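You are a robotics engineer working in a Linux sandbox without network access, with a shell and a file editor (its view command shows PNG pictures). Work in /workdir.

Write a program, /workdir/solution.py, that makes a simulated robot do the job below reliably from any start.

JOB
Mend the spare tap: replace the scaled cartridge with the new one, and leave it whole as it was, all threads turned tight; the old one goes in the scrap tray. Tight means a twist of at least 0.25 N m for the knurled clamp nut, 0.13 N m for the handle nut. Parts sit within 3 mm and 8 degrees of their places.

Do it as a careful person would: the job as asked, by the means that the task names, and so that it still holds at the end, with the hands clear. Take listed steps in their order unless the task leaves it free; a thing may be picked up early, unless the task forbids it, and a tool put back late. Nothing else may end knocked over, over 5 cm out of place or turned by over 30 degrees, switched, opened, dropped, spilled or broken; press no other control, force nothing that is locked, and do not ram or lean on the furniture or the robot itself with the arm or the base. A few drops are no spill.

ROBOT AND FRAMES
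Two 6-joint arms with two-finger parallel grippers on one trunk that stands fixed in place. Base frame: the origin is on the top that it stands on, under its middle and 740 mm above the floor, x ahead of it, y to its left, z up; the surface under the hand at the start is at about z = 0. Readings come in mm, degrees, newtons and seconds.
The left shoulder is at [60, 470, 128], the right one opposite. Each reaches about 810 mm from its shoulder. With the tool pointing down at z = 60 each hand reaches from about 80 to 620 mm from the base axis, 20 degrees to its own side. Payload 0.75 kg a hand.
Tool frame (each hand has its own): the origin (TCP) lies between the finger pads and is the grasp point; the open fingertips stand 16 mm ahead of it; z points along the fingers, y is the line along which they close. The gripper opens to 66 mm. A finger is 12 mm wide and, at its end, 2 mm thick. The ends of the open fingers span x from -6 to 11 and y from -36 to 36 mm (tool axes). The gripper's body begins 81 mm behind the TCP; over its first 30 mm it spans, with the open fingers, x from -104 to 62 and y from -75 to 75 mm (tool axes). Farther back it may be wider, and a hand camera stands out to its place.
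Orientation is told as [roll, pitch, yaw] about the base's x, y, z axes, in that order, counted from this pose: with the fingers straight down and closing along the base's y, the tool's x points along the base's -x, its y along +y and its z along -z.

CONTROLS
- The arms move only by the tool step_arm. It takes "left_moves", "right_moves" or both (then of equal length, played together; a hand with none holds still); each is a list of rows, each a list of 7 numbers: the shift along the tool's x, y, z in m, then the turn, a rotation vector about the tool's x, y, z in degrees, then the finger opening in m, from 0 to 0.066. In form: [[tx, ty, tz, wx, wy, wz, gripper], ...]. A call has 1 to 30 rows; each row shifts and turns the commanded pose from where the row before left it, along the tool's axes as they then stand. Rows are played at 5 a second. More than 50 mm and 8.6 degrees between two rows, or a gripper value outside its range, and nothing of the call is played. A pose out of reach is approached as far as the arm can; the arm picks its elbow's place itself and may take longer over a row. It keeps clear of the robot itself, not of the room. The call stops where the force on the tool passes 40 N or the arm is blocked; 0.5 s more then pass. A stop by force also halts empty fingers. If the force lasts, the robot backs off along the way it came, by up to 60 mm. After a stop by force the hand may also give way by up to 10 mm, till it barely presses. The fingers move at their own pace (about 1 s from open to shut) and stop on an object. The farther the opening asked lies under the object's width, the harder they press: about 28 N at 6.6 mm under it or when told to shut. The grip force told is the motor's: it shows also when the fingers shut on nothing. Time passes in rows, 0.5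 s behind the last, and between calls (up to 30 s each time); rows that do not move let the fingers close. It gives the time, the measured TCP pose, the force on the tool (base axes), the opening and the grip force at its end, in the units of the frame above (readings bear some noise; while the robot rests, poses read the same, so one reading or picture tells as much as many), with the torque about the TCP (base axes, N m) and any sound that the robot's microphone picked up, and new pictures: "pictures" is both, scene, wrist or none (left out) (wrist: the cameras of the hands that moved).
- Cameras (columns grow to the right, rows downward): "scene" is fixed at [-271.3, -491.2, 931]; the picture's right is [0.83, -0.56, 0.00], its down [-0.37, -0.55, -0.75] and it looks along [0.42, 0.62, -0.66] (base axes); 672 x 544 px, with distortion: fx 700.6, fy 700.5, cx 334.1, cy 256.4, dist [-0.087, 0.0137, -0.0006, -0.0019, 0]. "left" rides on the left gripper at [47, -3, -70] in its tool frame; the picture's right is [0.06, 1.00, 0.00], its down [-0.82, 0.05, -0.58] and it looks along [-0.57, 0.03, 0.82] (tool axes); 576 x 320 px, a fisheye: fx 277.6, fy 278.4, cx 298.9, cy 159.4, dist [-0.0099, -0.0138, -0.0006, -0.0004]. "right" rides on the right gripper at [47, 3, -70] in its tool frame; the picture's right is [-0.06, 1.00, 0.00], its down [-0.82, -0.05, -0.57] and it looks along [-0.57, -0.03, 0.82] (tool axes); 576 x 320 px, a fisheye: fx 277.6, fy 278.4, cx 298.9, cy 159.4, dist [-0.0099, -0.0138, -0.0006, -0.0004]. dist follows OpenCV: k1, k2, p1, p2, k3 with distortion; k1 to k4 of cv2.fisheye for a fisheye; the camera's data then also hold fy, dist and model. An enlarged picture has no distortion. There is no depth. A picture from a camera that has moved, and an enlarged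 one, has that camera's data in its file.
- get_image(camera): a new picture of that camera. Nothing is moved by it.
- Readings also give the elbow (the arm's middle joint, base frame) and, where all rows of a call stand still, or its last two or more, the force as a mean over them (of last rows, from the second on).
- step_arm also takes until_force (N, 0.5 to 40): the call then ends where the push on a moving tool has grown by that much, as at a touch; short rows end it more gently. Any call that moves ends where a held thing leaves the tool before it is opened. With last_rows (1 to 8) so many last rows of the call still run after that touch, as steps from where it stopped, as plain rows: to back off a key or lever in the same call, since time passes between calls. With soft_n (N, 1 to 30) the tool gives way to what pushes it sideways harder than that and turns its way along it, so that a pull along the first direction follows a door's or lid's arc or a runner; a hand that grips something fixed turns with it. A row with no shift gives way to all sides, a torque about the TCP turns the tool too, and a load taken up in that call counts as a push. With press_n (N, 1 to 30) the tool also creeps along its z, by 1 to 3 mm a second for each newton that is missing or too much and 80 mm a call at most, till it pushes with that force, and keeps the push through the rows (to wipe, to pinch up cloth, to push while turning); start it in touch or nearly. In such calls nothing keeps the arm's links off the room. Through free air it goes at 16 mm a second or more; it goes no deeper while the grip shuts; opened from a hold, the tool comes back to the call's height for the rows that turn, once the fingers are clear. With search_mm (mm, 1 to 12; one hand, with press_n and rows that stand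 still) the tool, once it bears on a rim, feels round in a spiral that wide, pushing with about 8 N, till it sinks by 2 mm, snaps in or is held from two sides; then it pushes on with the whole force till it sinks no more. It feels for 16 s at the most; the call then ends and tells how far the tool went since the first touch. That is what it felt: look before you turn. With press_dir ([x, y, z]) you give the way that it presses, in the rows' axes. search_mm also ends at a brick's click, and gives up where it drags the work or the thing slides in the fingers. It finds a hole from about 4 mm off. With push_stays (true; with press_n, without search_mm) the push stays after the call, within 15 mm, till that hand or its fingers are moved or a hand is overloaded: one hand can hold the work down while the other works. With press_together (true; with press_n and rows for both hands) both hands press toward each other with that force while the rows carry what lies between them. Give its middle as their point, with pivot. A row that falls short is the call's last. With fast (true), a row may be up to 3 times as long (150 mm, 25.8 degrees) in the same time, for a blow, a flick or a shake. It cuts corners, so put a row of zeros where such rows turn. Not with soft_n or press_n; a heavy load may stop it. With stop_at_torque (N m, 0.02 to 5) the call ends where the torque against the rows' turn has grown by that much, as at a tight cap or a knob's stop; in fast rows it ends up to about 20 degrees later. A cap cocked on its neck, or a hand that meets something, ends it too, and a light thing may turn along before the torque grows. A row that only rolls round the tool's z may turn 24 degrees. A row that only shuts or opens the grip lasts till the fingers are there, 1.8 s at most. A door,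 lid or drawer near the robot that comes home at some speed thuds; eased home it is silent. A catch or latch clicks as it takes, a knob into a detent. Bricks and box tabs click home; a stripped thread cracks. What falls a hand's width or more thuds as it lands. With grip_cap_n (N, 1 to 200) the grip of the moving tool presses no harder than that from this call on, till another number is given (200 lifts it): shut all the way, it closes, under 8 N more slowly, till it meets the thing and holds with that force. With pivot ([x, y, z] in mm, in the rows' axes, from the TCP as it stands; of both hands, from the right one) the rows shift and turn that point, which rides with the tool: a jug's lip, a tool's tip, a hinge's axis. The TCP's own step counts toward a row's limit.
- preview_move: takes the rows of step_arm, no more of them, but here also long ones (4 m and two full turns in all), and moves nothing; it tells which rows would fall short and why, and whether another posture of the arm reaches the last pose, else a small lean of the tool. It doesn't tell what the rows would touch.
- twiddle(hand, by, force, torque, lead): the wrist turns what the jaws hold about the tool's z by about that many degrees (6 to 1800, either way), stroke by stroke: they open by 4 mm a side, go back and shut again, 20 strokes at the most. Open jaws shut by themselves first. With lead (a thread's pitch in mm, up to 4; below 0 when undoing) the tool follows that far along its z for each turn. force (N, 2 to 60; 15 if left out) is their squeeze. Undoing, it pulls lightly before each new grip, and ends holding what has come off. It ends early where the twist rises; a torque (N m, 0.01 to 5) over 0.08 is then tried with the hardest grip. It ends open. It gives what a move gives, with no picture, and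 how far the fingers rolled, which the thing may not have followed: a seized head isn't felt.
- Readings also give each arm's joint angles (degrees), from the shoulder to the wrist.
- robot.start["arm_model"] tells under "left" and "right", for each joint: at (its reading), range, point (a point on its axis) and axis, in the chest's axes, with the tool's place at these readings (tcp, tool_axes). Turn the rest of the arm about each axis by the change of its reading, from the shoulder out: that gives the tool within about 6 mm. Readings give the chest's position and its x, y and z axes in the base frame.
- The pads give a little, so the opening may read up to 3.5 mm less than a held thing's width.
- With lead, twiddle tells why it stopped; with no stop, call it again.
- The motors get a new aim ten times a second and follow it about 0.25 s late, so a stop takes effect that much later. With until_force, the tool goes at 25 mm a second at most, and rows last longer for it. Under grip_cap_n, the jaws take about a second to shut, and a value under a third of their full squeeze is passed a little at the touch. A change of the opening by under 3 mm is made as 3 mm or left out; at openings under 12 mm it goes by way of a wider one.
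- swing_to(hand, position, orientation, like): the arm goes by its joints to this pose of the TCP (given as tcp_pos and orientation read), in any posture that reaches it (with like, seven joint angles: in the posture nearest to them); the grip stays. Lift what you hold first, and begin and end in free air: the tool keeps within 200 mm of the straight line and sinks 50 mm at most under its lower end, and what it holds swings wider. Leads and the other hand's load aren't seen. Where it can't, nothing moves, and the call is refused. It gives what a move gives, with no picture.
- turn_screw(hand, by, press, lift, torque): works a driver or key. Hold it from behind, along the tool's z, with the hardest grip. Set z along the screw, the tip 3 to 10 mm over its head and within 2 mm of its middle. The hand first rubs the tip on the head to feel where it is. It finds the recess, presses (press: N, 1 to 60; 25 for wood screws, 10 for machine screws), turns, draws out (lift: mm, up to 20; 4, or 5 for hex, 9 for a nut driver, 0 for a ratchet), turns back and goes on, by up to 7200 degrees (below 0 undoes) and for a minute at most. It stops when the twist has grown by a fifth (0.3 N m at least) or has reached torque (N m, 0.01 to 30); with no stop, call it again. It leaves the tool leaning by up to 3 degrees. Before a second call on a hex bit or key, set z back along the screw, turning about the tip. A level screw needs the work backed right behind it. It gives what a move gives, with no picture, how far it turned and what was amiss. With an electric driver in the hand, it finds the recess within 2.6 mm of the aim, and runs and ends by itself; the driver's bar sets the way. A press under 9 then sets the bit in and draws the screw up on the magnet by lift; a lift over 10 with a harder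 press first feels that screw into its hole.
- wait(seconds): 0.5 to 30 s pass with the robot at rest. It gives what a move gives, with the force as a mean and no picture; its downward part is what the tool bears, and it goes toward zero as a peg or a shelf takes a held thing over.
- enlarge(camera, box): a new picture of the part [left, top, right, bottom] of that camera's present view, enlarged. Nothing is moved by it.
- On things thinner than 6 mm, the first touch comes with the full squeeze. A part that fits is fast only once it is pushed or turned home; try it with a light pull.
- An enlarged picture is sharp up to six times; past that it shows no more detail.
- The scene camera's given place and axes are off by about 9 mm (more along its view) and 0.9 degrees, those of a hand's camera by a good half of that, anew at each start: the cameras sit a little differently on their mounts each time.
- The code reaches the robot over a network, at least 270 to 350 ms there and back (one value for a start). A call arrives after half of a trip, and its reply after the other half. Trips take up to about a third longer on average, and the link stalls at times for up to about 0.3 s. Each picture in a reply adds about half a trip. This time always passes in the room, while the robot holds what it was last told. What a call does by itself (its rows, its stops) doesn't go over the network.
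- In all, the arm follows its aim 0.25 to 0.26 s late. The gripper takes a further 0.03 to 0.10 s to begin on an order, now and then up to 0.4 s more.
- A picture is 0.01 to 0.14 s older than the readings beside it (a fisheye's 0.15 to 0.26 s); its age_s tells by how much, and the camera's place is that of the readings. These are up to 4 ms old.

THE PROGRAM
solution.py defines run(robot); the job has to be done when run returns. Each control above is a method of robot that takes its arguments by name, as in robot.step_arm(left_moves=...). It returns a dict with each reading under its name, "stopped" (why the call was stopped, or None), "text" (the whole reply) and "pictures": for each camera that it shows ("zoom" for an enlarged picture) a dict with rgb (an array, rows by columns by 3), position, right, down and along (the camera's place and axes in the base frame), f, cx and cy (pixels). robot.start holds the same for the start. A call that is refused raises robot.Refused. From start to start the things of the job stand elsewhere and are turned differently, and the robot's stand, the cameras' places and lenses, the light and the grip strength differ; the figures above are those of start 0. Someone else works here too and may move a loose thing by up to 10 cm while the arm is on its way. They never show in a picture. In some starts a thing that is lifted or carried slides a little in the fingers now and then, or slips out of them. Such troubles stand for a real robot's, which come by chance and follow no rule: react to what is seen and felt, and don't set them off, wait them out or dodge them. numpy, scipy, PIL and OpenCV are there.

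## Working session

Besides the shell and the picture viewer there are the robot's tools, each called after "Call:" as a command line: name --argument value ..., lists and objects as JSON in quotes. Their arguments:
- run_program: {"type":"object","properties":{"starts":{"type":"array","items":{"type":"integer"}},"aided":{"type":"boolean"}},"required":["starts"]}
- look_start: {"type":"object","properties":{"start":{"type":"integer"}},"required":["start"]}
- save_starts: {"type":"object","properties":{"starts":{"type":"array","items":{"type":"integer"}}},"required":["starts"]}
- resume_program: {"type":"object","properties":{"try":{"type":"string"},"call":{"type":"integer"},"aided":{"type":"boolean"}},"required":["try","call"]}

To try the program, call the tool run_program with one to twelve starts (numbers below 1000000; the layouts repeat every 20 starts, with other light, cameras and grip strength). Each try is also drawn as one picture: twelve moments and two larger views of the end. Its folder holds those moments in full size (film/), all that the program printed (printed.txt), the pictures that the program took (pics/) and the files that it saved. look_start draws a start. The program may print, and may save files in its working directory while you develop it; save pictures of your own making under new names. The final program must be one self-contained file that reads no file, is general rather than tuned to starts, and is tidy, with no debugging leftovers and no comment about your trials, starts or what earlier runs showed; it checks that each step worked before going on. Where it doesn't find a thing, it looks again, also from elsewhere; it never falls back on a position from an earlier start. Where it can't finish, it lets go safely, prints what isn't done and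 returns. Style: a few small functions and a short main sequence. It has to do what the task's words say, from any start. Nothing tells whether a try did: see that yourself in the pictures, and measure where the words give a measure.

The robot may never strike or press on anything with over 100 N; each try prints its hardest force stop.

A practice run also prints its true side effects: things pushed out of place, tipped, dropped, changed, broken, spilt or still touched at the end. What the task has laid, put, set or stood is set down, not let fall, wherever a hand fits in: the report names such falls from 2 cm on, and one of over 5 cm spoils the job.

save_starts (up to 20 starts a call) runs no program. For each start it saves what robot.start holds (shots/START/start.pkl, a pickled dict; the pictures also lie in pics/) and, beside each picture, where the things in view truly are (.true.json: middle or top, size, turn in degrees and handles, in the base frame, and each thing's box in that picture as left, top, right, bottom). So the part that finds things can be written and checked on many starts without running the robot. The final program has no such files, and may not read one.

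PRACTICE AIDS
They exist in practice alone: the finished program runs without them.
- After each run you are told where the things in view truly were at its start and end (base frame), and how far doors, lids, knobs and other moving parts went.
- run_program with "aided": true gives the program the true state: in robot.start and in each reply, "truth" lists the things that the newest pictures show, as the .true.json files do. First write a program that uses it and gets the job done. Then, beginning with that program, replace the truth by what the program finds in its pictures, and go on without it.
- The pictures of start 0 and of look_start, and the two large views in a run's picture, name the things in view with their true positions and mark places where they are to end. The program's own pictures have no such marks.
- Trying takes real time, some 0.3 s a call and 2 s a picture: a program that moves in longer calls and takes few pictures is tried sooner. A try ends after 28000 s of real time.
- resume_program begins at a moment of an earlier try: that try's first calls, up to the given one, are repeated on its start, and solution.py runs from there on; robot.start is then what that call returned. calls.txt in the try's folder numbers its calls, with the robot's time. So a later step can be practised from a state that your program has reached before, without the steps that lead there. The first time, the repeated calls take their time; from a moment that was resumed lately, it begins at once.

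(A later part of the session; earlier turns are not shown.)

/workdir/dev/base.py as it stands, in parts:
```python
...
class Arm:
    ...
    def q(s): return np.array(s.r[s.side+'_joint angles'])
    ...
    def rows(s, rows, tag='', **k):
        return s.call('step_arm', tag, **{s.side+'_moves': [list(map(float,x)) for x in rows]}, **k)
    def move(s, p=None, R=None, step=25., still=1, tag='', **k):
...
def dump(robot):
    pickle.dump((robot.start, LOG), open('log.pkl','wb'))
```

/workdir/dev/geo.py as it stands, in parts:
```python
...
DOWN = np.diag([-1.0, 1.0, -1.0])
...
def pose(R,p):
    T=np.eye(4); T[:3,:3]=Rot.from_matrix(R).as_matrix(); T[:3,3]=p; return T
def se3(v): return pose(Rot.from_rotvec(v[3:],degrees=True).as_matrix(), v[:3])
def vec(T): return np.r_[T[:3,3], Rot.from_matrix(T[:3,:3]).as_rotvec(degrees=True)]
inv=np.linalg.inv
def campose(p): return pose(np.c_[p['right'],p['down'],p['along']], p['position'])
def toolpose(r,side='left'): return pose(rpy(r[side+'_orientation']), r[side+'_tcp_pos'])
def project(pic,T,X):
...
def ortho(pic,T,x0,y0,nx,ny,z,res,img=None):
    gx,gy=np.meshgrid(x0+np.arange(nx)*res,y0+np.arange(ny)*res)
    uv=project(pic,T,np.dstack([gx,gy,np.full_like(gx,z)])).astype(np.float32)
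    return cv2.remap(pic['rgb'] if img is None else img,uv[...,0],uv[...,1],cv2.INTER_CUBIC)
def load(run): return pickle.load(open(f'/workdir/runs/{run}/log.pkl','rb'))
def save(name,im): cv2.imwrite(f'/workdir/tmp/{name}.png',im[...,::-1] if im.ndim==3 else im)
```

View /workdir/tmp/a.png

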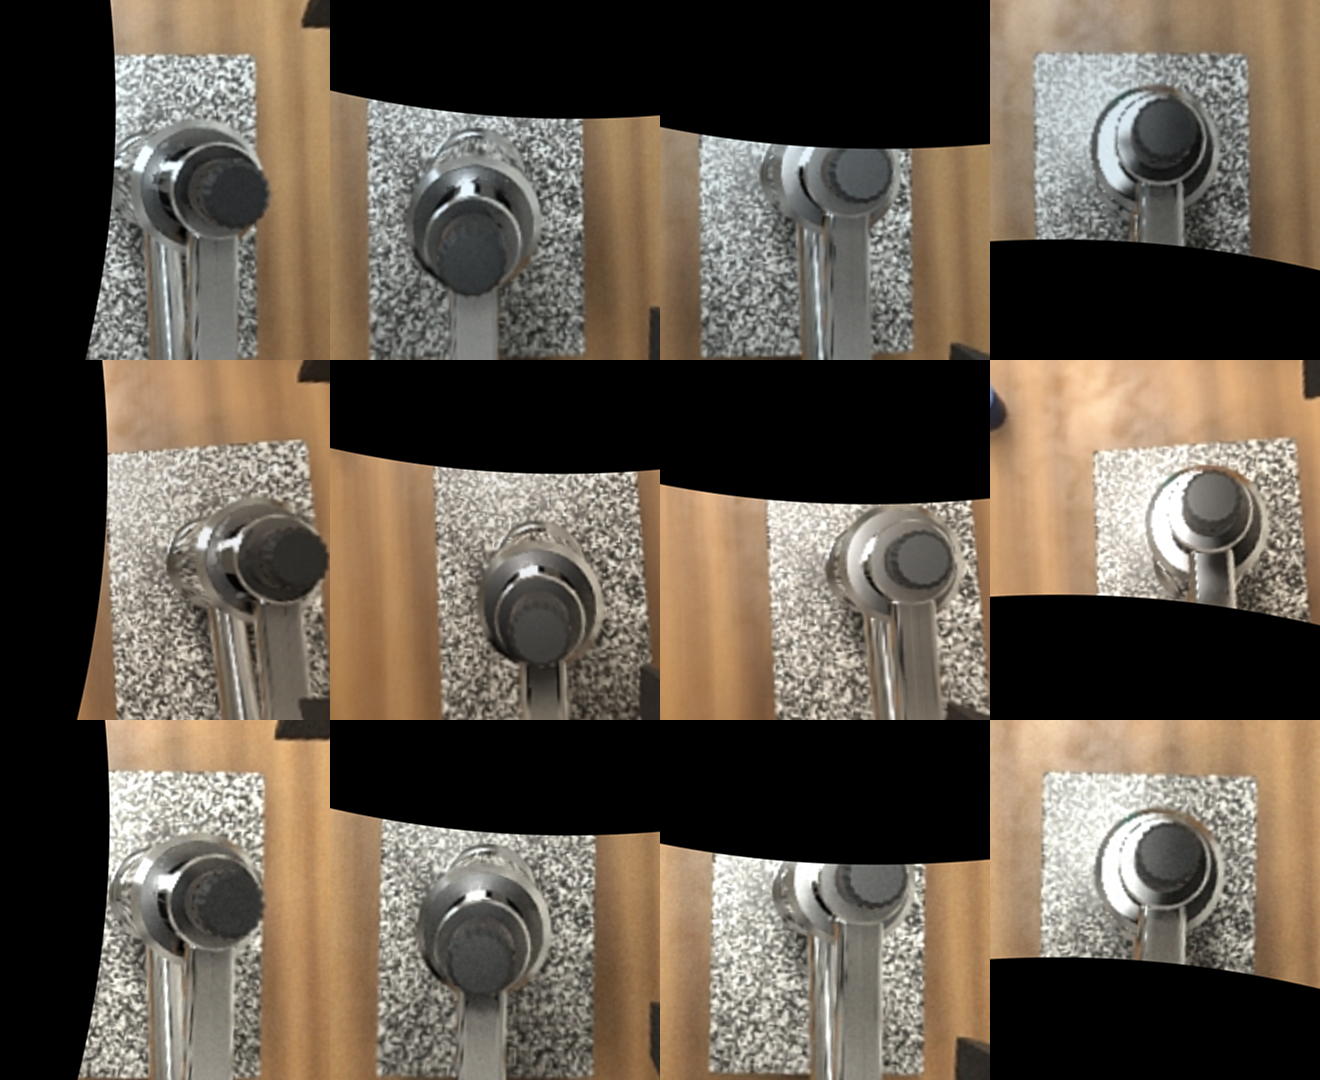

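View /workdir/tmp/b.png

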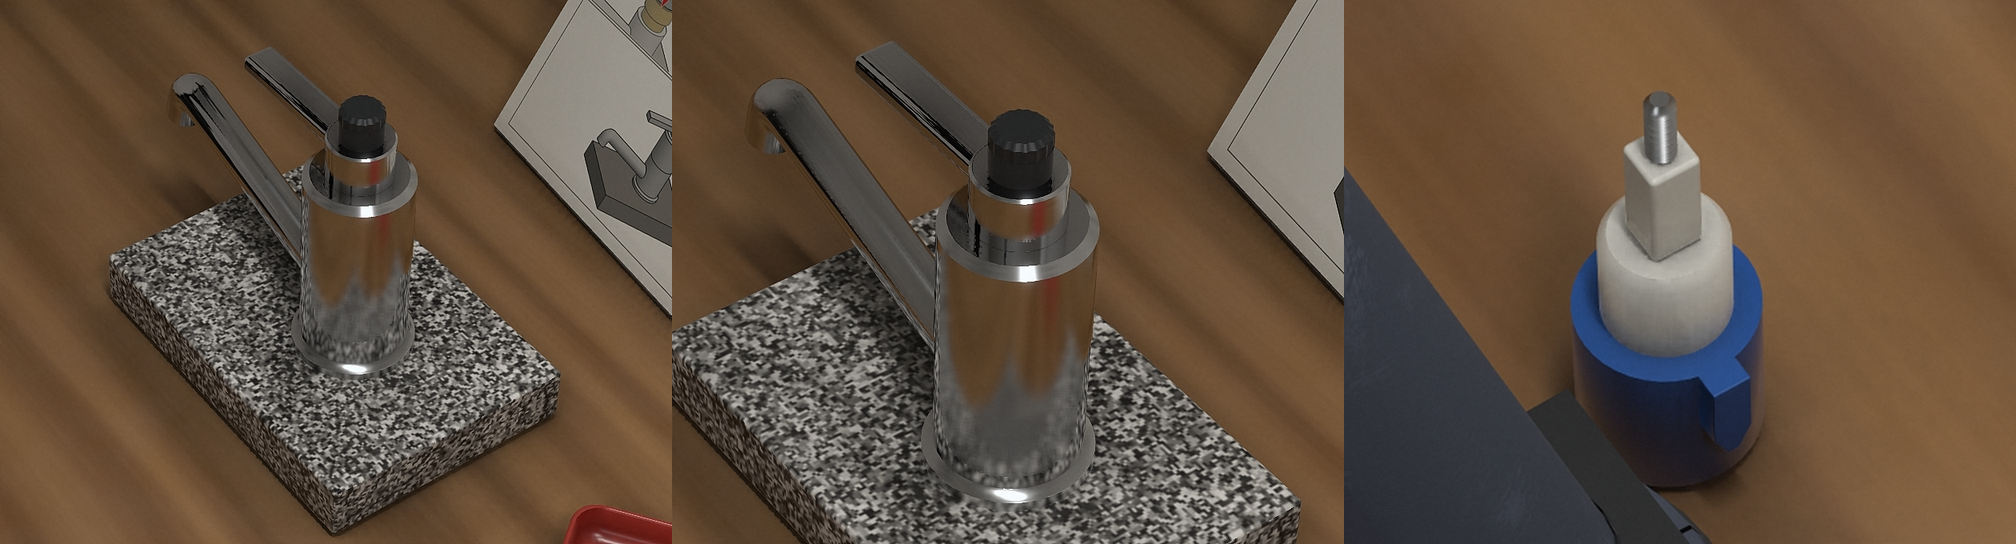

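```bash
cd /workdir; cat > dev/sfm.py <<'E'
import sys; sys.path.insert(0,'/workdir/dev')
from geo import *
from scipy.optimize import least_squares
from scipy.sparse import lil_matrix
ZS=28.; RES=0.5
def flat(rgb):
    g=cv2.cvtColor(rgb,cv2.COLOR_RGB2GRAY).astype(np.float32)
    g=np.log(g+15); d=cv2.GaussianBlur(g,(0,0),1.0)-cv2.GaussianBlur(g,(0,0),5)
    return d/np.sqrt(cv2.GaussianBlur(d*d,(0,0),8)+1e-3)
def top(p,T,c): return ortho(p,T,c[0]-130,c[1]-130,520,600,ZS,RES)
def world(uv,c): return np.c_[uv*RES+np.array(c[:2])-130,np.full(len(uv),ZS)]
def pnp(p,T,X,uv,f=0.3):
    r=least_squares(lambda v:(project(p,T@se3(v),X)-uv).ravel(),np.zeros(6),loss='soft_l1',f_scale=f)
    return T@se3(r.x), np.linalg.norm(r.fun.reshape(-1,2),axis=1)
sift=cv2.SIFT_create()
def u8(f): return np.clip(128+50*f,0,255).astype(np.uint8)
def coarse(A,B):
    ka,da=sift.detectAndCompute(u8(A),None); kb,db=sift.detectAndCompute(u8(B),None)
    m=[x for x,y in cv2.BFMatcher().knnMatch(da,db,k=2) if x.distance<0.8*y.distance]
    a=np.float32([ka[x.queryIdx].pt for x in m]); b=np.float32([kb[x.trainIdx].pt for x in m])
    H,ok=cv2.findHomography(a,b,cv2.RANSAC,2.0); ok=ok.ravel()>0
    return a[ok],b[ok]
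GRID=np.array([(x,y) for x in range(20,500,12) for y in range(20,580,12)])
def fine(A,M,h=11,s=4,th=0.75):
    out=[]
    for i,(x,y) in enumerate(GRID):
        t=M[y-h:y+h+1,x-h:x+h+1]
        if t.std()<0.5 or (t==0).any(): continue
        c=cv2.matchTemplate(A[y-h-s:y+h+s+1,x-h-s:x+h+s+1],t,cv2.TM_CCOEFF_NORMED)
        j,k=np.unravel_index(c.argmax(),c.shape)
        if c[j,k]<th or min(j,k)==0 or max(j,k)==2*s: continue
        dx=(c[j,k+1]-c[j,k-1])/(2*(2*c[j,k]-c[j,k+1]-c[j,k-1])); dy=(c[j+1,k]-c[j-1,k])/(2*(2*c[j,k]-c[j+1,k]-c[j-1,k]))
        out.append((i,x+k-s+dx,y+j-s+dy))
    out=np.array(out).reshape(-1,3); return out[:,0].astype(int),out[:,1:]
def solve(run,tags=('cal',)):
    st,L=load(run)
    c=[t for t in st['truth'] if t['name']=='handle nut'][0]['centre']
    V=[l[3] for l in L if l[1] in tags]; P=[v['pictures']['left'] for v in V]
    T=[campose(p) for p in P]
    M=flat(top(P[0],T[0],c)); ref=M.copy()
    for i in range(1,len(P)):
        T[i]=T[i-1]@inv(campose(P[i-1]))@campose(P[i])
        for rep in range(2):
            try:
                a,b=coarse(flat(top(P[i],T[i],c)),ref)
                T[i],e=pnp(P[i],T[i],world(b,c),project(P[i],T[i],world(a,c)))
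            except Exception as ex: print(i,ex)
    for it in range(4):
        F=[flat(top(p,t,c)) for p,t in zip(P,T)]
        W=[]
        for f in F:
            m=(cv2.GaussianBlur(f*M,(0,0),6)>0.45)&(np.abs(f)>1e-4) if it else np.ones_like(f,bool)
            W.append(cv2.GaussianBlur(m.astype(np.float32),(0,0),2))
        M=(sum(f*w for f,w in zip(F,W))/(sum(W)+0.5)).astype(np.float32)
        if it==0: M=M/np.sqrt(cv2.GaussianBlur(M*M,(0,0),8)+0.03)
        obs=[]
        for i,f in enumerate(F):
            ids,uv=fine(f,M); obs.append((ids,project(P[i],T[i],world(uv,c))))
        G=world(GRID.astype(float),c)
        n=len(P); 
        def res(x):
            X=G.copy(); X[:,:2]+=x[6*n:].reshape(-1,2)
            return np.concatenate([(project(P[i],T[i]@se3(x[6*i:6*i+6]),X[ids])-uv).ravel() for i,(ids,uv) in enumerate(obs)]+[x[6*n:]*0.01])
        S=lil_matrix((sum(2*len(o[0]) for o in obs)+2*len(G),6*n+2*len(G)),dtype=int); r=0
        for i,(ids,uv) in enumerate(obs):
            S[r:r+2*len(ids),6*i:6*i+6]=1
            for k in range(2):
                for l in range(2): S[r+2*np.arange(len(ids))+k,6*n+2*ids+l]=1
            r+=2*len(ids)
        S[r+np.arange(2*len(G)),6*n+np.arange(2*len(G))]=1
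        o=least_squares(res,np.zeros(S.shape[1]),jac_sparsity=S,loss='soft_l1',f_scale=0.2,x_scale='jac',max_nfev=40,tr_options=dict(atol=1e-10,btol=1e-10,maxiter=500))
        T=[T[i]@se3(o.x[6*i:6*i+6]) for i in range(n)]
        print(it,'rms',np.median(np.abs(o.fun[:r])),[len(x[0]) for x in obs][:14],np.abs(o.x[:6*n]).max())
        if it<3: M=np.median([flat(top(p,t,c)) for p,t in zip(P,T)],axis=0).astype(np.float32); M=M/np.sqrt(cv2.GaussianBlur(M*M,(0,0),8)+0.03)
    pickle.dump((c,V,T,M),open(f'/workdir/tmp/sfm_{run}.pkl','wb'))
    return M
if __name__=='__main__':
    save('a',np.hstack([u8(solve(r)) for r in sys.argv[1:]]))
E
time python3 dev/sfm.py 005_start0 005_start1 005_start2
```

```text
0 rms 0.04407762619875655 [341, 401, 369, 399, 357, 274, 259, 235, 212, 276, 352, 584, 619, 345] 34.783578962162785
1 rms 0.033245040432021256 [253, 249, 198, 247, 255, 150, 134, 148, 148, 137, 241, 294, 359, 310] 2.8723165707120666
2 rms 0.033047476044728796 [254, 252, 203, 252, 255, 150, 135, 148, 151, 137, 244, 295, 364, 313] 0.2323338128813593
3 rms 0.033069012440591905 [254, 252, 203, 252, 255, 150, 135, 149, 151, 138, 245, 295, 364, 313] 0.19014620633133236
0 rms 0.04338673357268874 [666, 529, 456, 537, 692, 299, 206, 166, 158, 207, 654, 512, 571, 379] 54.618338473539225
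1 rms 0.0328786068947835 [500, 452, 387, 455, 496, 244, 180, 145, 132, 173, 491, 449, 485, 368] 3.504086985355013
2 rms 0.03270172752686307 [501, 452, 386, 455, 495, 245, 181, 146, 133, 173, 491, 449, 485, 369] 0.36676831669586557
3 rms 0.032683492729155716 [501, 452, 387, 455, 494, 244, 181, 146, 133, 173, 491, 449, 485, 369] 0.08472016680439588
0 rms 0.04963890370275692 [387, 427, 399, 412, 356, 286, 254, 266, 235, 253, 355, 550, 578, 529] 1.616934976259417
1 rms 0.03424143805551694 [309, 288, 214, 284, 284, 171, 153, 148, 105, 149, 280, 319, 351, 331] 9.561291438631109
2 rms 0.03340656055078739 [304, 286, 214, 282, 279, 170, 152, 147, 105, 150, 273, 315, 350, 330] 0.4179595829268212
3 rms 0.03340701108820099 [304, 286, 214, 282, 279, 170, 152, 147, 105, 149, 273, 315, 350, 331] 0.1427652376020546
real	5m9.910s
user	6m58.782s
sys	0m10.251s
```

View /workdir/tmp/a.png

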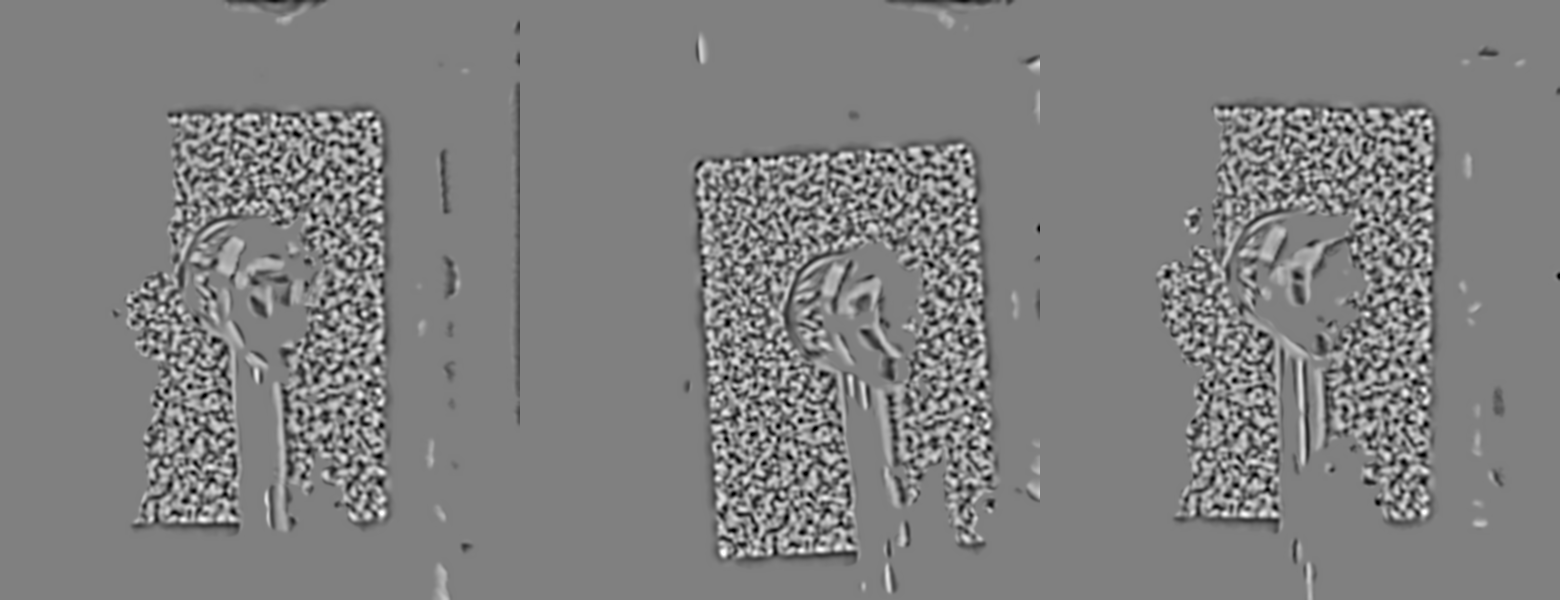

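```bash
cd /workdir; cat >> dev/geo.py <<'E'
def screw(point,axis,deg):
    R=Rot.from_rotvec(np.array(axis)*deg,degrees=True).as_matrix(); T=np.eye(4); T[:3,:3]=R; T[:3,3]=point-R@point; return T
J=[0,1,3,4,5,6]
def axes(model,q):
    T=np.eye(4); out=[]
    for j in J:
        p=np.array(model['point'][j])+[0,0,128]; a=np.array(model['axis'][j]); a=a/np.linalg.norm(a)
        out.append((T[:3,:3]@p+T[:3,3],T[:3,:3]@a)); T=T@screw(p,a,q[j]-model['at'][j])
    return out,T@pose(np.array(model['tool_axes']).T,np.array(model['tcp'])+[0,0,128])
def bend(ax,d):
    T=np.eye(4)
    for (p,a),x in zip(ax,d): T=T@screw(p,a,x)
    return T
E
cat > tmp/t.py <<'E'
import sys; sys.path.insert(0,'dev')
from geo import *
from scipy.optimize import least_squares
for s in range(3):
    st,L=load(f'005_start{s}'); m=st['arm_model']['left']
    c,V,T,M=pickle.load(open(f'tmp/sfm_005_start{s}.pkl','rb'))
    C=[campose(v['pictures']['left']) for v in V]; H=[toolpose(v) for v in V]
    X0=pose(np.mean([(inv(h)@c_)[:3,:3] for h,c_ in zip(H,C)],0),np.mean([(inv(h)@c_)[:3,3] for h,c_ in zip(H,C)],0))
    H=[c_@inv(X0) for c_ in C]
    Q=np.array([v['left_joint angles'] for v in V]); A=[axes(m,q)[0] for q in Q]
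    print('FK',vec(inv(axes(m,Q[15])[1])@H[15]),'X0',vec(X0))
    def meas(x,i):
        t=T[i].copy(); o=np.array([c[0],c[1],28.]); t[:3,3]=(t[:3,3]-o)*(1+x[12]/100)
        return se3([o[0]+x[13],o[1]+x[14],o[2]+x[15],0,0,x[16]])@t@inv(se3(x[6:12])@X0)
    def res(x):
        return np.concatenate([vec(inv(bend(A[i],x[:6])@H[i])@meas(x,i))*[1,1,1,3,3,3] for i in range(len(V))]+[x[[0,5]]*0.01])
    o=least_squares(res,np.zeros(17),loss='soft_l1'); x=o.x
    print('joint',x[:6],'mount',x[6:12],'scale',x[12],'map',x[13:])
    R=o.fun[:-2].reshape(-1,6)/[1,1,1,3,3,3]; print('rms',R.std(0))
    if s<2:
      for i in list(range(0,19))+list(range(35,48)):
        # joint-space residual
        d=least_squares(lambda d:vec(inv(bend(A[i],x[:6]+d)@H[i])@meas(x,i))*[1,1,1,3,3,3],np.zeros(6)).x
        print(i,'dq',np.round((Q[i]-Q[i-1])[J],1),'res',d)
E
python3 tmp/t.py
```

```text
FK [-0.17 -1.01  0.34 -0.1   0.01 -0.03] X0 [ 46.95  -2.46 -69.25 -28.05 -26.46  83.58]
joint [-0.07  0.21 -0.14 -2.34 -1.84 22.78] mount [ 1.02 -3.49  1.25 -0.28 -0.28 21.79] scale -2.3932022144741625 map [22.6  -1.96  7.12  1.17]
rms [0.34 0.39 0.38 0.11 0.09 0.05]
0 dq [-0.6 -0.6  0.6 -0.4 -0.1 -0.3] res [ 0.04 -0.16  0.23 -0.06 -0.12 -0.02]
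1 dq [ 0.3  0.2 -0.2 -0.4 -0.3 44.9] res [-0.02 -0.08  0.06 -0.04 -0.04 -0.05]
2 dq [ 0.   0.   0.   0.   0.  45.5] res [-0.09 -0.02 -0.02  0.05  0.01 -0.08]
3 dq [  0.1   0.    0.    0.    0.1 -44.2] res [-0.01 -0.06  0.09  0.02 -0.08 -0.01]
4 dq [  0.1   0.   -0.1   0.    0.  -46.1] res [ 0.1  -0.04  0.05 -0.09 -0.04  0.1 ]
5 dq [ -0.1   0.    0.    0.   -0.1 -45. ] res [ 0.11  0.03  0.09 -0.12 -0.09  0.16]
6 dq [  0.    0.1   0.    0.    0.2 -44.4] res [ 0.2  -0.02  0.04 -0.16  0.    0.22]
7 dq [  0.    0.    0.   -0.1   0.  -45.5] res [-0.03  0.16 -0.16  0.08  0.14 -0.03]
8 dq [  0.    0.    0.    0.   -0.3 -34.9] res [-0.09  0.16 -0.21  0.12  0.2  -0.15]
9 dq [ 0.   0.  -0.1  0.   0.2 79.5] res [ 0.14  0.01  0.04 -0.13 -0.    0.18]
10 dq [ 0.   0.   0.1  0.1 -0.3 90.7] res [ 0.07  0.11 -0.1  -0.06  0.09  0.08]
11 dq [-9.3  3.3  2.1 18.5 -1.2 -7.5] res [-0.14  0.05 -0.11  0.1   0.04 -0.03]
12 dq [ -2.7   6.5 -14.8  -5.   19.5  -1.6] res [-0.05  0.02 -0.16  0.05  0.12 -0.01]
13 dq [  6.3  -7.1   5.8   0.5 -23.3  50.2] res [ 0.05 -0.03  0.03  0.01 -0.07 -0.04]
14 dq [  5.2 -18.1  20.5 -13.    0.   48.8] res [-0.35  0.06 -0.14  0.31  0.07 -0.3 ]
15 dq [ 4.9  9.1 -9.4  8.   0.2  4.5] res [-0.17 -0.   -0.02  0.12  0.1  -0.12]
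16 dq [-17.1  -0.7  -1.5   3.9  14.9 -60.1] res [-0.02 -0.05 -0.07  0.05 -0.01 -0.02]
17 dq [  9.4  13.3  -7.5  -8.8  -3.3 -37.3] res [-0.03 -0.14  0.14 -0.01 -0.07  0.01]
18 dq [ 10.6  -5.2  -0.8 -10.7   4.9 -37. ] res [-0.01 -0.09  0.25 -0.02 -0.09  0.03]
35 dq [  1.1   5.7 -11.4   6.1   2.3   0.6] res [-0.04 -0.11  0.16  0.01 -0.16 -0.06]
36 dq [ 1.6 -0.6  1.   0.   0.   1.5] res [-0.17  0.03  0.    0.12  0.02 -0.18]
37 dq [-1.2  0.3 -0.4  0.  -0.1 -1.3] res [-0.13 -0.24  0.28  0.03 -0.16 -0.14]
38 dq [-1.6  1.4 -1.8  0.1  0.3 -1.6] res [ 0.11  0.03 -0.03 -0.09 -0.05  0.12]
39 dq [ 1.2 -0.5  0.9  0.  -0.1  1.3] res [ 0.06  0.1  -0.11 -0.09  0.09  0.06]
40 dq [-0.8 -1.6  1.7  0.   0.  -0.9] res [-0.04 -0.05  0.05  0.01 -0.08 -0.04]
41 dq [ 1.   0.6 -0.9  0.   0.   1.1] res [ 0.   -0.22  0.29 -0.02 -0.23  0.01]
42 dq [ 1.3  2.  -2.4  0.   0.2  1.3] res [ 0.09  0.04  0.02 -0.1  -0.05  0.1 ]
43 dq [-0.9 -0.5  0.9  0.   0.  -1. ] res [ 0.18  0.16 -0.14 -0.14  0.11  0.21]
44 dq [ 0.  -0.3  2.6  0.  -2.2  0. ] res [ 0.04  0.16 -0.18 -0.1   0.12  0.1 ]
45 dq [ 0.   0.  -1.2  0.   1.8  0. ] res [ 0.06  0.04  0.04 -0.12 -0.04  0.09]
46 dq [ 0.   0.  -2.6  0.   2.5  0. ] res [ 0.17 -0.03  0.08 -0.16 -0.05  0.14]
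47 dq [ 0.  -0.1  1.5  0.  -2.  -0.1] res [ 0.2   0.06 -0.01 -0.17 -0.    0.21]
FK [ 0.47  1.2  -0.11 -0.12 -0.05 -0.02] X0 [ 47.5   -3.2  -69.24 -28.01 -26.42  83.66]
joint [-0.06  0.14 -0.43  7.12 -1.71 -2.14] mount [ 4.85 -1.32 -6.91 -0.33 -0.27 -3.55] scale 0.5161859618811019 map [-38.3  -42.35   2.7    1.47]
rms [0.28 0.39 0.23 0.09 0.1  0.06]
0 dq [ 0.1 -0.7  0.7  0.  -0.2 -0.1] res [-0.07 -0.03  0.01  0.04 -0.01 -0.06]
1 dq [ 0.   0.1 -0.1 -0.2 -0.1 45.2] res [ 0.03 -0.02  0.03 -0.04 -0.02  0.02]
2 dq [ 0.   0.   0.   0.   0.  45.1] res [ 0.02  0.07 -0.12 -0.02  0.1   0.02]
3 dq [  0.    0.   -0.1   0.   -0.1 -44.7] res [-0.01 -0.01  0.01  0.    0.02 -0.  ]
4 dq [  0.    0.    0.    0.    0.  -45.5] res [ 0.01 -0.07  0.07 -0.03 -0.06  0.01]
5 dq [  0.    0.1  -0.1   0.    0.2 -45.1] res [-0.11 -0.05  0.07  0.07 -0.   -0.12]
6 dq [  0.    0.1   0.   -0.1   0.  -44.4] res [-0.01 -0.11  0.16  0.02 -0.13 -0.05]
7 dq [  0.    0.   -0.1   0.    0.  -45.4] res [-0.21 -0.43  0.63  0.21 -0.43 -0.23]
8 dq [  0.    0.    0.    0.   -0.1 -35. ] res [ 0.02  0.24 -0.3   0.01  0.2  -0.01]
9 dq [ 0.   0.   0.   0.   0.  79.3] res [ 0.04 -0.04  0.03 -0.01 -0.04  0.03]
10 dq [ 0.   0.   0.   0.  -0.1 91. ] res [ 0.11 -0.   -0.01 -0.13  0.    0.08]
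11 dq [-8.6  3.1  1.8 18.6 -2.  -6.7] res [-0.01  0.08  0.01  0.09 -0.06 -0.1 ]
12 dq [ -3.    6.3 -15.5  -4.2  20.3  -1.2] res [-0.07  0.04 -0.02  0.14  0.01 -0.01]
13 dq [  6.9  -6.8   7.3  -2.2 -24.2  49.6] res [ 0.13 -0.17  0.29 -0.08 -0.3  -0.01]
14 dq [  5.7 -17.9  22.  -12.4  -1.3  49.2] res [-0.23  0.12 -0.19  0.31  0.1  -0.19]
15 dq [  3.    9.8 -11.7   8.    1.4   3. ] res [ 0.02 -0.17  0.2  -0.04 -0.15 -0.03]
16 dq [-14.3  -1.7  -0.3   4.7  14.2 -57.2] res [-0.15  0.07 -0.07  0.13  0.11 -0.14]
17 dq [  7.3  12.9  -8.4  -7.9  -1.2 -39.6] res [-0.01  0.   -0.01  0.03  0.03  0.  ]
18 dq [  9.3  -2.9  -2.8 -11.6   5.4 -38.2] res [ 0.02 -0.03 -0.06 -0.07  0.04  0.11]
35 dq [  0.1   5.3 -12.2   5.7   2.4  -0.3] res [-0.   -0.05  0.09 -0.03 -0.06  0.01]
36 dq [ 1.4 -0.3  1.1  0.  -0.2  1. ] res [-0.15 -0.04  0.04  0.1  -0.   -0.12]
37 dq [-1.2  0.2 -0.9  0.   0.1 -1.1] res [-0.05 -0.08  0.11  0.04 -0.09 -0.07]
38 dq [-1.5  1.2 -1.6  0.1  0.3 -1.5] res [ 0.09  0.03 -0.01 -0.11  0.    0.09]
39 dq [ 1.2 -0.1  1.   0.   0.   1.1] res [ 0.11  0.03 -0.07 -0.13  0.04  0.07]
40 dq [-0.7 -1.9  2.2  0.  -0.4 -0.6] res [-0.01  0.05 -0.06 -0.01  0.01 -0.02]
41 dq [ 0.9  0.7 -1.6  0.   0.1  0.8] res [-0.08 -0.1   0.16  0.04 -0.13 -0.06]
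42 dq [ 1.   2.  -2.4  0.   0.5  0.9] res [ 0.04 -0.08  0.14 -0.08 -0.08 -0.01]
43 dq [-0.7 -0.8  1.8  0.  -0.4 -0.5] res [ 0.07  0.22 -0.26 -0.12  0.19  0.08]
44 dq [ 0.  -0.1  2.4  0.  -2.2  0. ] res [-0.    0.05 -0.08 -0.04  0.04  0.02]
45 dq [ 0.  -0.1 -1.8  0.   2.   0. ] res [ 0.02  0.09 -0.1  -0.06  0.05  0.04]
46 dq [-0.1  0.  -2.6  0.1  2.3 -0.1] res [ 0.08  0.05 -0.06 -0.1   0.02  0.1 ]
47 dq [-0.1  0.   1.8  0.  -1.9  0. ] res [ 0.1   0.05 -0.13 -0.09  0.1   0.09]
FK [-0.29  0.61  0.13  0.04  0.    0.07] X0 [ 47.54  -2.97 -69.49 -28.11 -26.45  83.53]
joint [ 0.05 -0.1   0.13 -0.64 -1.49 -0.18] mount [-4.41 -2.67  2.38 -0.66  0.45  0.45] scale -2.7832029150181 map [11.54 -4.64  6.44 -0.62]
rms [0.36 0.38 0.27 0.08 0.09 0.03]
```

```bash
cd /workdir
cat > tmp/t.py <<'E'
import sys; sys.path.insert(0,'dev')
from geo import *
rows=[]
for s in range(2):
    st,L=load(f'005_start{s}')
    rows.append(np.hstack([L[2][3]['pictures']['zoom']['rgb'],L[-1][3]['pictures']['zoom']['rgb'],np.vstack([L[-2][3]['pictures']['left']['rgb'][:288],L[-3][3]['pictures']['left']['rgb'][:288]])]))
save('b',np.vstack(rows))
E
python3 tmp/t.py
```

```text
(no output)
```

View /workdir/tmp/b.png

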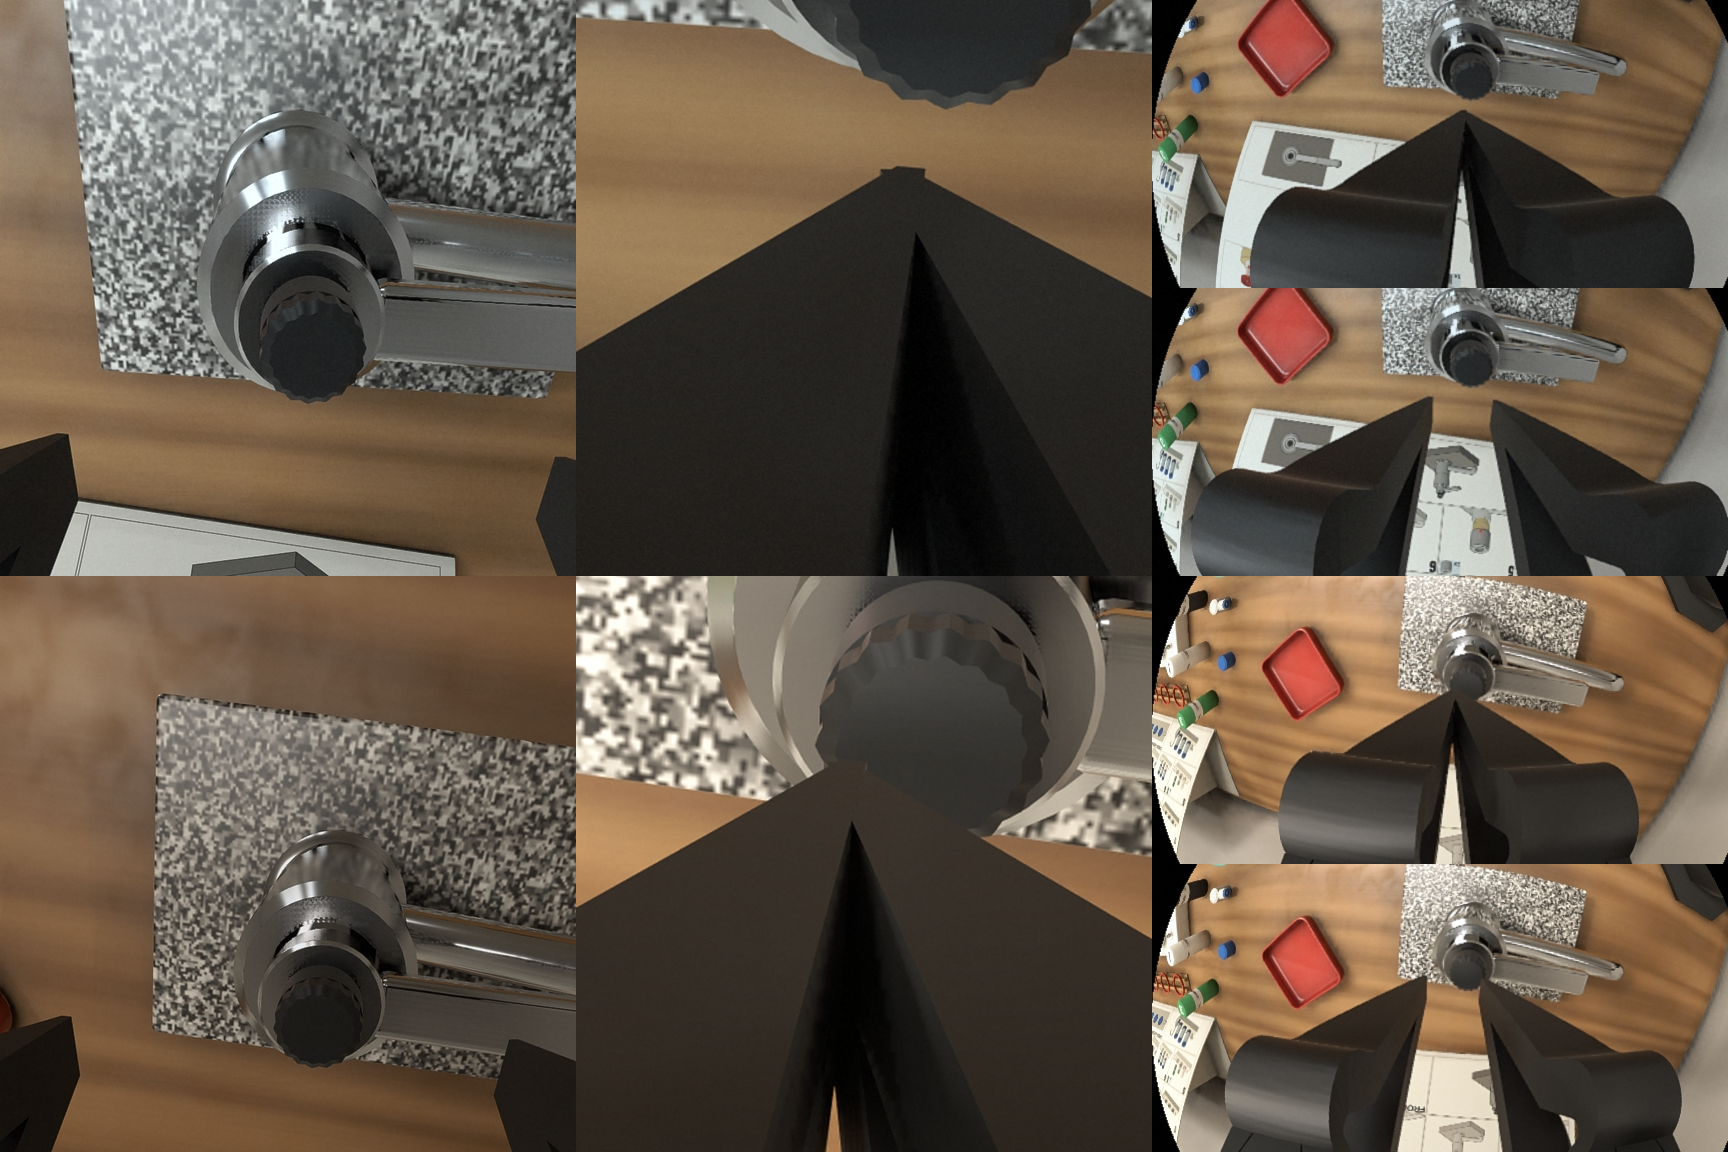

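```bash
cd /workdir; cat > tmp/t.py <<'E'
import sys; sys.path.insert(0,'dev')
from geo import *
from scipy.optimize import least_squares
import matplotlib; matplotlib.use('Agg'); import matplotlib.pyplot as plt
fig,AX=plt.subplots(4,6,figsize=(18,10))
for s,run in enumerate(['004_start0','005_start0','005_start1','005_start2']):
    st,L=load(run); m=st['arm_model']['left']
    C=toolpose(st); C[:3,:3]=DOWN; C[2,3]=300 if C[2,3]<300 else C[2,3]+7
    D=[];Q=[]
    for name,tag,k,r in L:
        if name!='step_arm': continue
        for row in k['left_moves']: C=C@se3(np.r_[np.array(row[:3])*1000,row[3:6]])
        q=np.array(r['left_joint angles']); A=axes(m,q)[0]; H=toolpose(r)
        d=least_squares(lambda d:vec(inv(bend(A,d)@H)@C)*[1,1,1,3,3,3],np.zeros(6)).x
        D.append(d);Q.append(q[J])
    D=np.array(D);Q=np.array(Q); dq=np.diff(Q,axis=0)
    for j in range(6):
        AX[s,j].scatter(np.sign(dq[:,j])*np.log1p(abs(dq[:,j])*10),D[1:,j],s=10,c=np.arange(len(dq))); AX[s,j].grid()
plt.tight_layout(); plt.savefig('tmp/a.png',dpi=80)
E
python3 tmp/t.py
```

```text
Traceback (most recent call last):
  File "/workdir/tmp/t.py", line 4, in <module>
    import matplotlib; matplotlib.use('Agg'); import matplotlib.pyplot as plt
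    ^^^^^^^^^^^^^^^^^
ModuleNotFoundError: No module named 'matplotlib'
```

View /workdir/tmp/a.png

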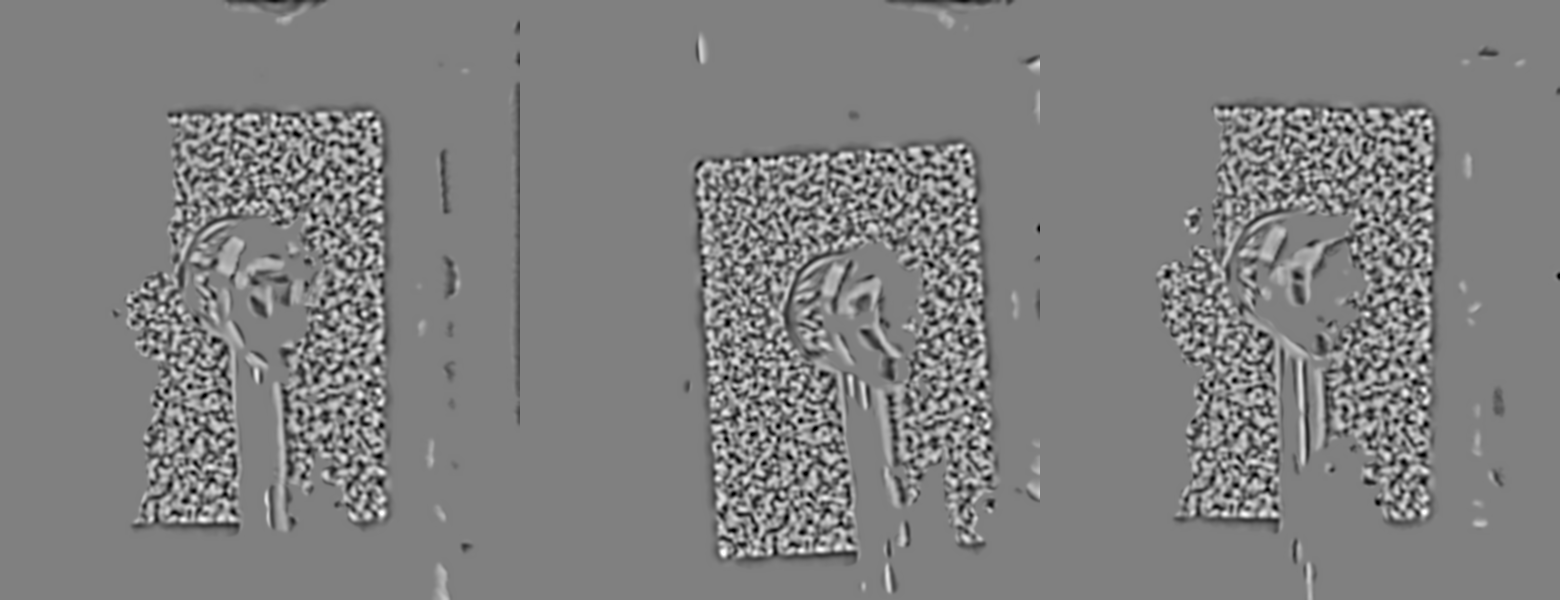

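```bash
cd /workdir; cat > tmp/t.py <<'E'
import sys; sys.path.insert(0,'dev')
from geo import *
from scipy.optimize import least_squares
for s,run in enumerate(['004_start0','005_start0','005_start1','005_start2']):
    st,L=load(run); m=st['arm_model']['left']
    C=toolpose(st); C[:3,:3]=DOWN; C[2,3]=300 if C[2,3]<300 else C[2,3]+7
    D=[];Q=[]
    for name,tag,k,r in L:
        if name!='step_arm': continue
        for row in k['left_moves']: C=C@se3(np.r_[np.array(row[:3])*1000,row[3:6]])
        q=np.array(r['left_joint angles']); A=axes(m,q)[0]; H=toolpose(r)
        d=least_squares(lambda d:vec(inv(bend(A,d)@H)@C)*[1,1,1,3,3,3],np.zeros(6)).x
        D.append(d);Q.append(q[J])
    D=np.array(D)[1:];Q=np.array(Q); dq=np.diff(Q,axis=0)
    print(run)
    for j in range(6):
        o=''
        for lo,hi in ((-999,-3),(-3,-0.15),(-0.15,0.15),(0.15,3),(3,999)):
            k=(dq[:,j]>lo)&(dq[:,j]<=hi)
            o+=f' | {D[k,j].mean():5.2f}+-{D[k,j].std():.2f} n{k.sum():2d}' if k.any() else ' |                '
        print(j,o, 'range',np.round([D[:,j].min(),D[:,j].max()],2))
E
python3 tmp/t.py
```

```text
004_start0
0  |                 | -0.19+-0.10 n 5 |  0.06+-0.18 n41 |  0.25+-0.00 n 2 |  0.01+-0.00 n 1 range [-0.35  0.36]
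1  |                 |                 | -0.83+-0.34 n46 | -0.33+-0.19 n 2 |  0.04+-0.00 n 1 range [-1.57  0.04]
2  |                 | -1.44+-0.19 n 4 | -0.95+-0.34 n40 | -0.49+-0.12 n 5 |                 range [-1.75 -0.33]
3  |                 |                 | -0.06+-0.07 n48 | -0.04+-0.00 n 1 |                 range [-0.31  0.18]
4  |  0.32+-0.00 n 1 |  0.34+-0.19 n 7 |  0.52+-0.12 n37 |  0.51+-0.08 n 4 |                 range [0.13 0.82]
5  | -0.44+-0.18 n 6 |  0.08+-0.14 n 5 |  0.31+-0.19 n31 |  0.41+-0.05 n 3 |  0.30+-0.19 n 4 range [-0.62  0.55]
005_start0
0  | -0.05+-0.12 n 9 | -0.04+-0.23 n 8 | -0.09+-0.12 n16 |  0.23+-0.18 n 8 |  0.27+-0.19 n10 range [-0.31  0.68]
1  | -1.24+-0.17 n 9 | -1.27+-0.27 n 8 | -0.66+-0.39 n14 | -0.25+-0.11 n 8 | -0.22+-0.22 n12 range [-1.61  0.12]
2  | -1.44+-0.37 n11 | -1.43+-0.26 n12 | -0.99+-0.16 n12 | -0.41+-0.33 n 8 | -0.53+-0.26 n 8 range [-2.17  0.11]
3  | -0.17+-0.18 n 8 | -0.12+-0.20 n 6 | -0.03+-0.10 n24 | -0.00+-0.23 n 2 |  0.16+-0.15 n11 range [-0.43  0.45]
4  |  0.34+-0.14 n10 |  0.36+-0.32 n 9 |  0.27+-0.19 n14 |  0.32+-0.08 n 9 |  0.64+-0.32 n 9 range [-0.18  1.22]
5  | -0.16+-0.24 n16 | -0.04+-0.12 n 9 | -0.01+-0.08 n 6 |  0.26+-0.20 n 6 |  0.28+-0.18 n14 range [-0.73  0.65]
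005_start1
0  |  0.00+-0.44 n 8 |  0.28+-0.51 n 9 |  0.11+-0.29 n19 |  0.43+-0.29 n 6 |  0.26+-0.58 n 9 range [-0.33  1.8 ]
1  | -0.60+-0.60 n 8 | -0.03+-0.93 n 6 |  0.45+-0.63 n19 |  1.54+-0.96 n 6 |  1.30+-1.75 n12 range [-1.13  5.22]
2  | -4.12+-3.68 n12 | -4.34+-2.11 n10 | -2.23+-1.53 n14 | -4.53+-1.46 n 7 | -1.82+-1.41 n 8 range [-12.31  -0.71]
3  | -0.32+-0.82 n10 |  0.10+-0.13 n 4 |  0.06+-0.17 n24 | -0.02+-0.36 n 2 |  0.07+-0.65 n11 range [-2.65  0.51]
4  |  1.25+-1.48 n 9 |  1.59+-0.86 n10 |  1.48+-0.91 n15 |  2.30+-0.95 n 7 |  1.66+-1.70 n10 range [0.34 5.95]
5  | -1.42+-2.43 n16 | -3.10+-3.00 n10 | -6.14+-0.08 n 7 | -4.59+-2.31 n 5 | -0.69+-2.05 n13 range [-6.68  0.33]
005_start2
0  | -0.12+-0.09 n 7 | -0.09+-0.15 n 9 |  0.01+-0.15 n19 |  0.16+-0.15 n 8 |  0.12+-0.05 n 8 range [-0.32  0.49]
1  | -1.16+-0.19 n 9 | -1.30+-0.07 n 5 | -0.64+-0.33 n17 |  0.04+-0.09 n 7 |  0.06+-0.39 n13 range [-1.57  1.3 ]
2  | -2.14+-0.75 n13 | -1.83+-0.11 n 8 | -1.34+-0.07 n13 | -0.92+-0.14 n 9 | -1.00+-0.23 n 8 range [-4.57 -0.64]
3  | -0.13+-0.11 n10 | -0.17+-0.00 n 1 |  0.10+-0.07 n27 |  0.05+-0.19 n 2 |  0.19+-0.16 n11 range [-0.34  0.46]
4  |  0.67+-0.23 n 9 |  0.62+-0.17 n11 |  0.68+-0.10 n14 |  0.96+-0.19 n 8 |  1.22+-0.57 n 9 range [0.11 2.7 ]
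5  | -0.22+-0.22 n16 | -0.12+-0.15 n10 | -0.11+-0.06 n 6 |  0.08+-0.07 n 5 |  0.24+-0.18 n14 range [-0.65  0.52]
```

```bash
cd /workdir; cat > tmp/t.py <<'E'
import sys; sys.path.insert(0,'dev')
from geo import *
from scipy.optimize import least_squares
for s,run in enumerate(['004_start0','005_start0','005_start2']):
    st,L=load(run); m=st['arm_model']['left']
    C=toolpose(st); C[:3,:3]=DOWN; C[2,3]=300 if C[2,3]<300 else C[2,3]+7
    D=[];Q=[];TQ=[]
    for name,tag,k,r in L:
        if name!='step_arm': continue
        for row in k['left_moves']: C=C@se3(np.r_[np.array(row[:3])*1000,row[3:6]])
        q=np.array(r['left_joint angles']); A=axes(m,q)[0]; H=toolpose(r)
        d=least_squares(lambda d:vec(inv(bend(A,d)@H)@C)*[1,1,1,3,3,3],np.zeros(6)).x
        F=np.array(r['left_contact_force']); M=np.array(r['left_moment'])
        TQ.append([a@(np.cross((H[:3,3]-p)/1000,F)+M) for p,a in A])
        D.append(d);Q.append(q[J])
    D=np.array(D);TQ=np.array(TQ)
    print(run)
    for j in range(6):
        k=abs(D[:,j]-np.median(D[:,j]))<1
        a,b=np.polyfit(D[k,j],TQ[k,j],1); print(j,'Nm/deg %.2f zero at %.2f resid %.3f'%(a,-b/a,np.std(TQ[k,j]-a*D[k,j]-b)),'tq range',np.percentile(TQ[:,j],[5,95]))
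E
python3 tmp/t.py
```

```text
004_start0
0 Nm/deg -0.23 zero at -0.11 resid 0.167 tq range [-0.26  0.21]
1 Nm/deg 0.37 zero at -0.98 resid 0.356 tq range [-0.55  0.65]
2 Nm/deg -3.61 zero at -0.96 resid 0.699 tq range [-2.16  2.17]
3 Nm/deg 0.03 zero at 1.27 resid 0.117 tq range [-0.22  0.09]
4 Nm/deg 1.17 zero at 0.59 resid 0.812 tq range [-1.39  1.11]
5 Nm/deg -0.03 zero at 0.16 resid 0.021 tq range [-0.04  0.03]
005_start0
0 Nm/deg -0.23 zero at 0.04 resid 0.183 tq range [-0.25  0.27]
1 Nm/deg 0.08 zero at -3.63 resid 0.491 tq range [-0.44  1.38]
2 Nm/deg -3.66 zero at -0.95 resid 0.986 tq range [-2.56  2.38]
3 Nm/deg -0.08 zero at -0.09 resid 0.120 tq range [-0.21  0.16]
4 Nm/deg 1.69 zero at 0.37 resid 0.987 tq range [-1.66  1.33]
5 Nm/deg -0.03 zero at 0.07 resid 0.026 tq range [-0.04  0.05]
005_start2
0 Nm/deg -0.18 zero at 0.11 resid 0.242 tq range [-0.33  0.46]
1 Nm/deg 0.20 zero at -1.47 resid 0.471 tq range [-0.47  0.95]
2 Nm/deg -3.99 zero at -1.38 resid 0.965 tq range [-2.56  2.45]
3 Nm/deg -0.20 zero at 0.01 resid 0.095 tq range [-0.15  0.16]
4 Nm/deg 1.43 zero at 0.75 resid 1.168 tq range [-1.73  1.61]
5 Nm/deg -0.01 zero at 0.11 resid 0.023 tq range [-0.04  0.04]
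```

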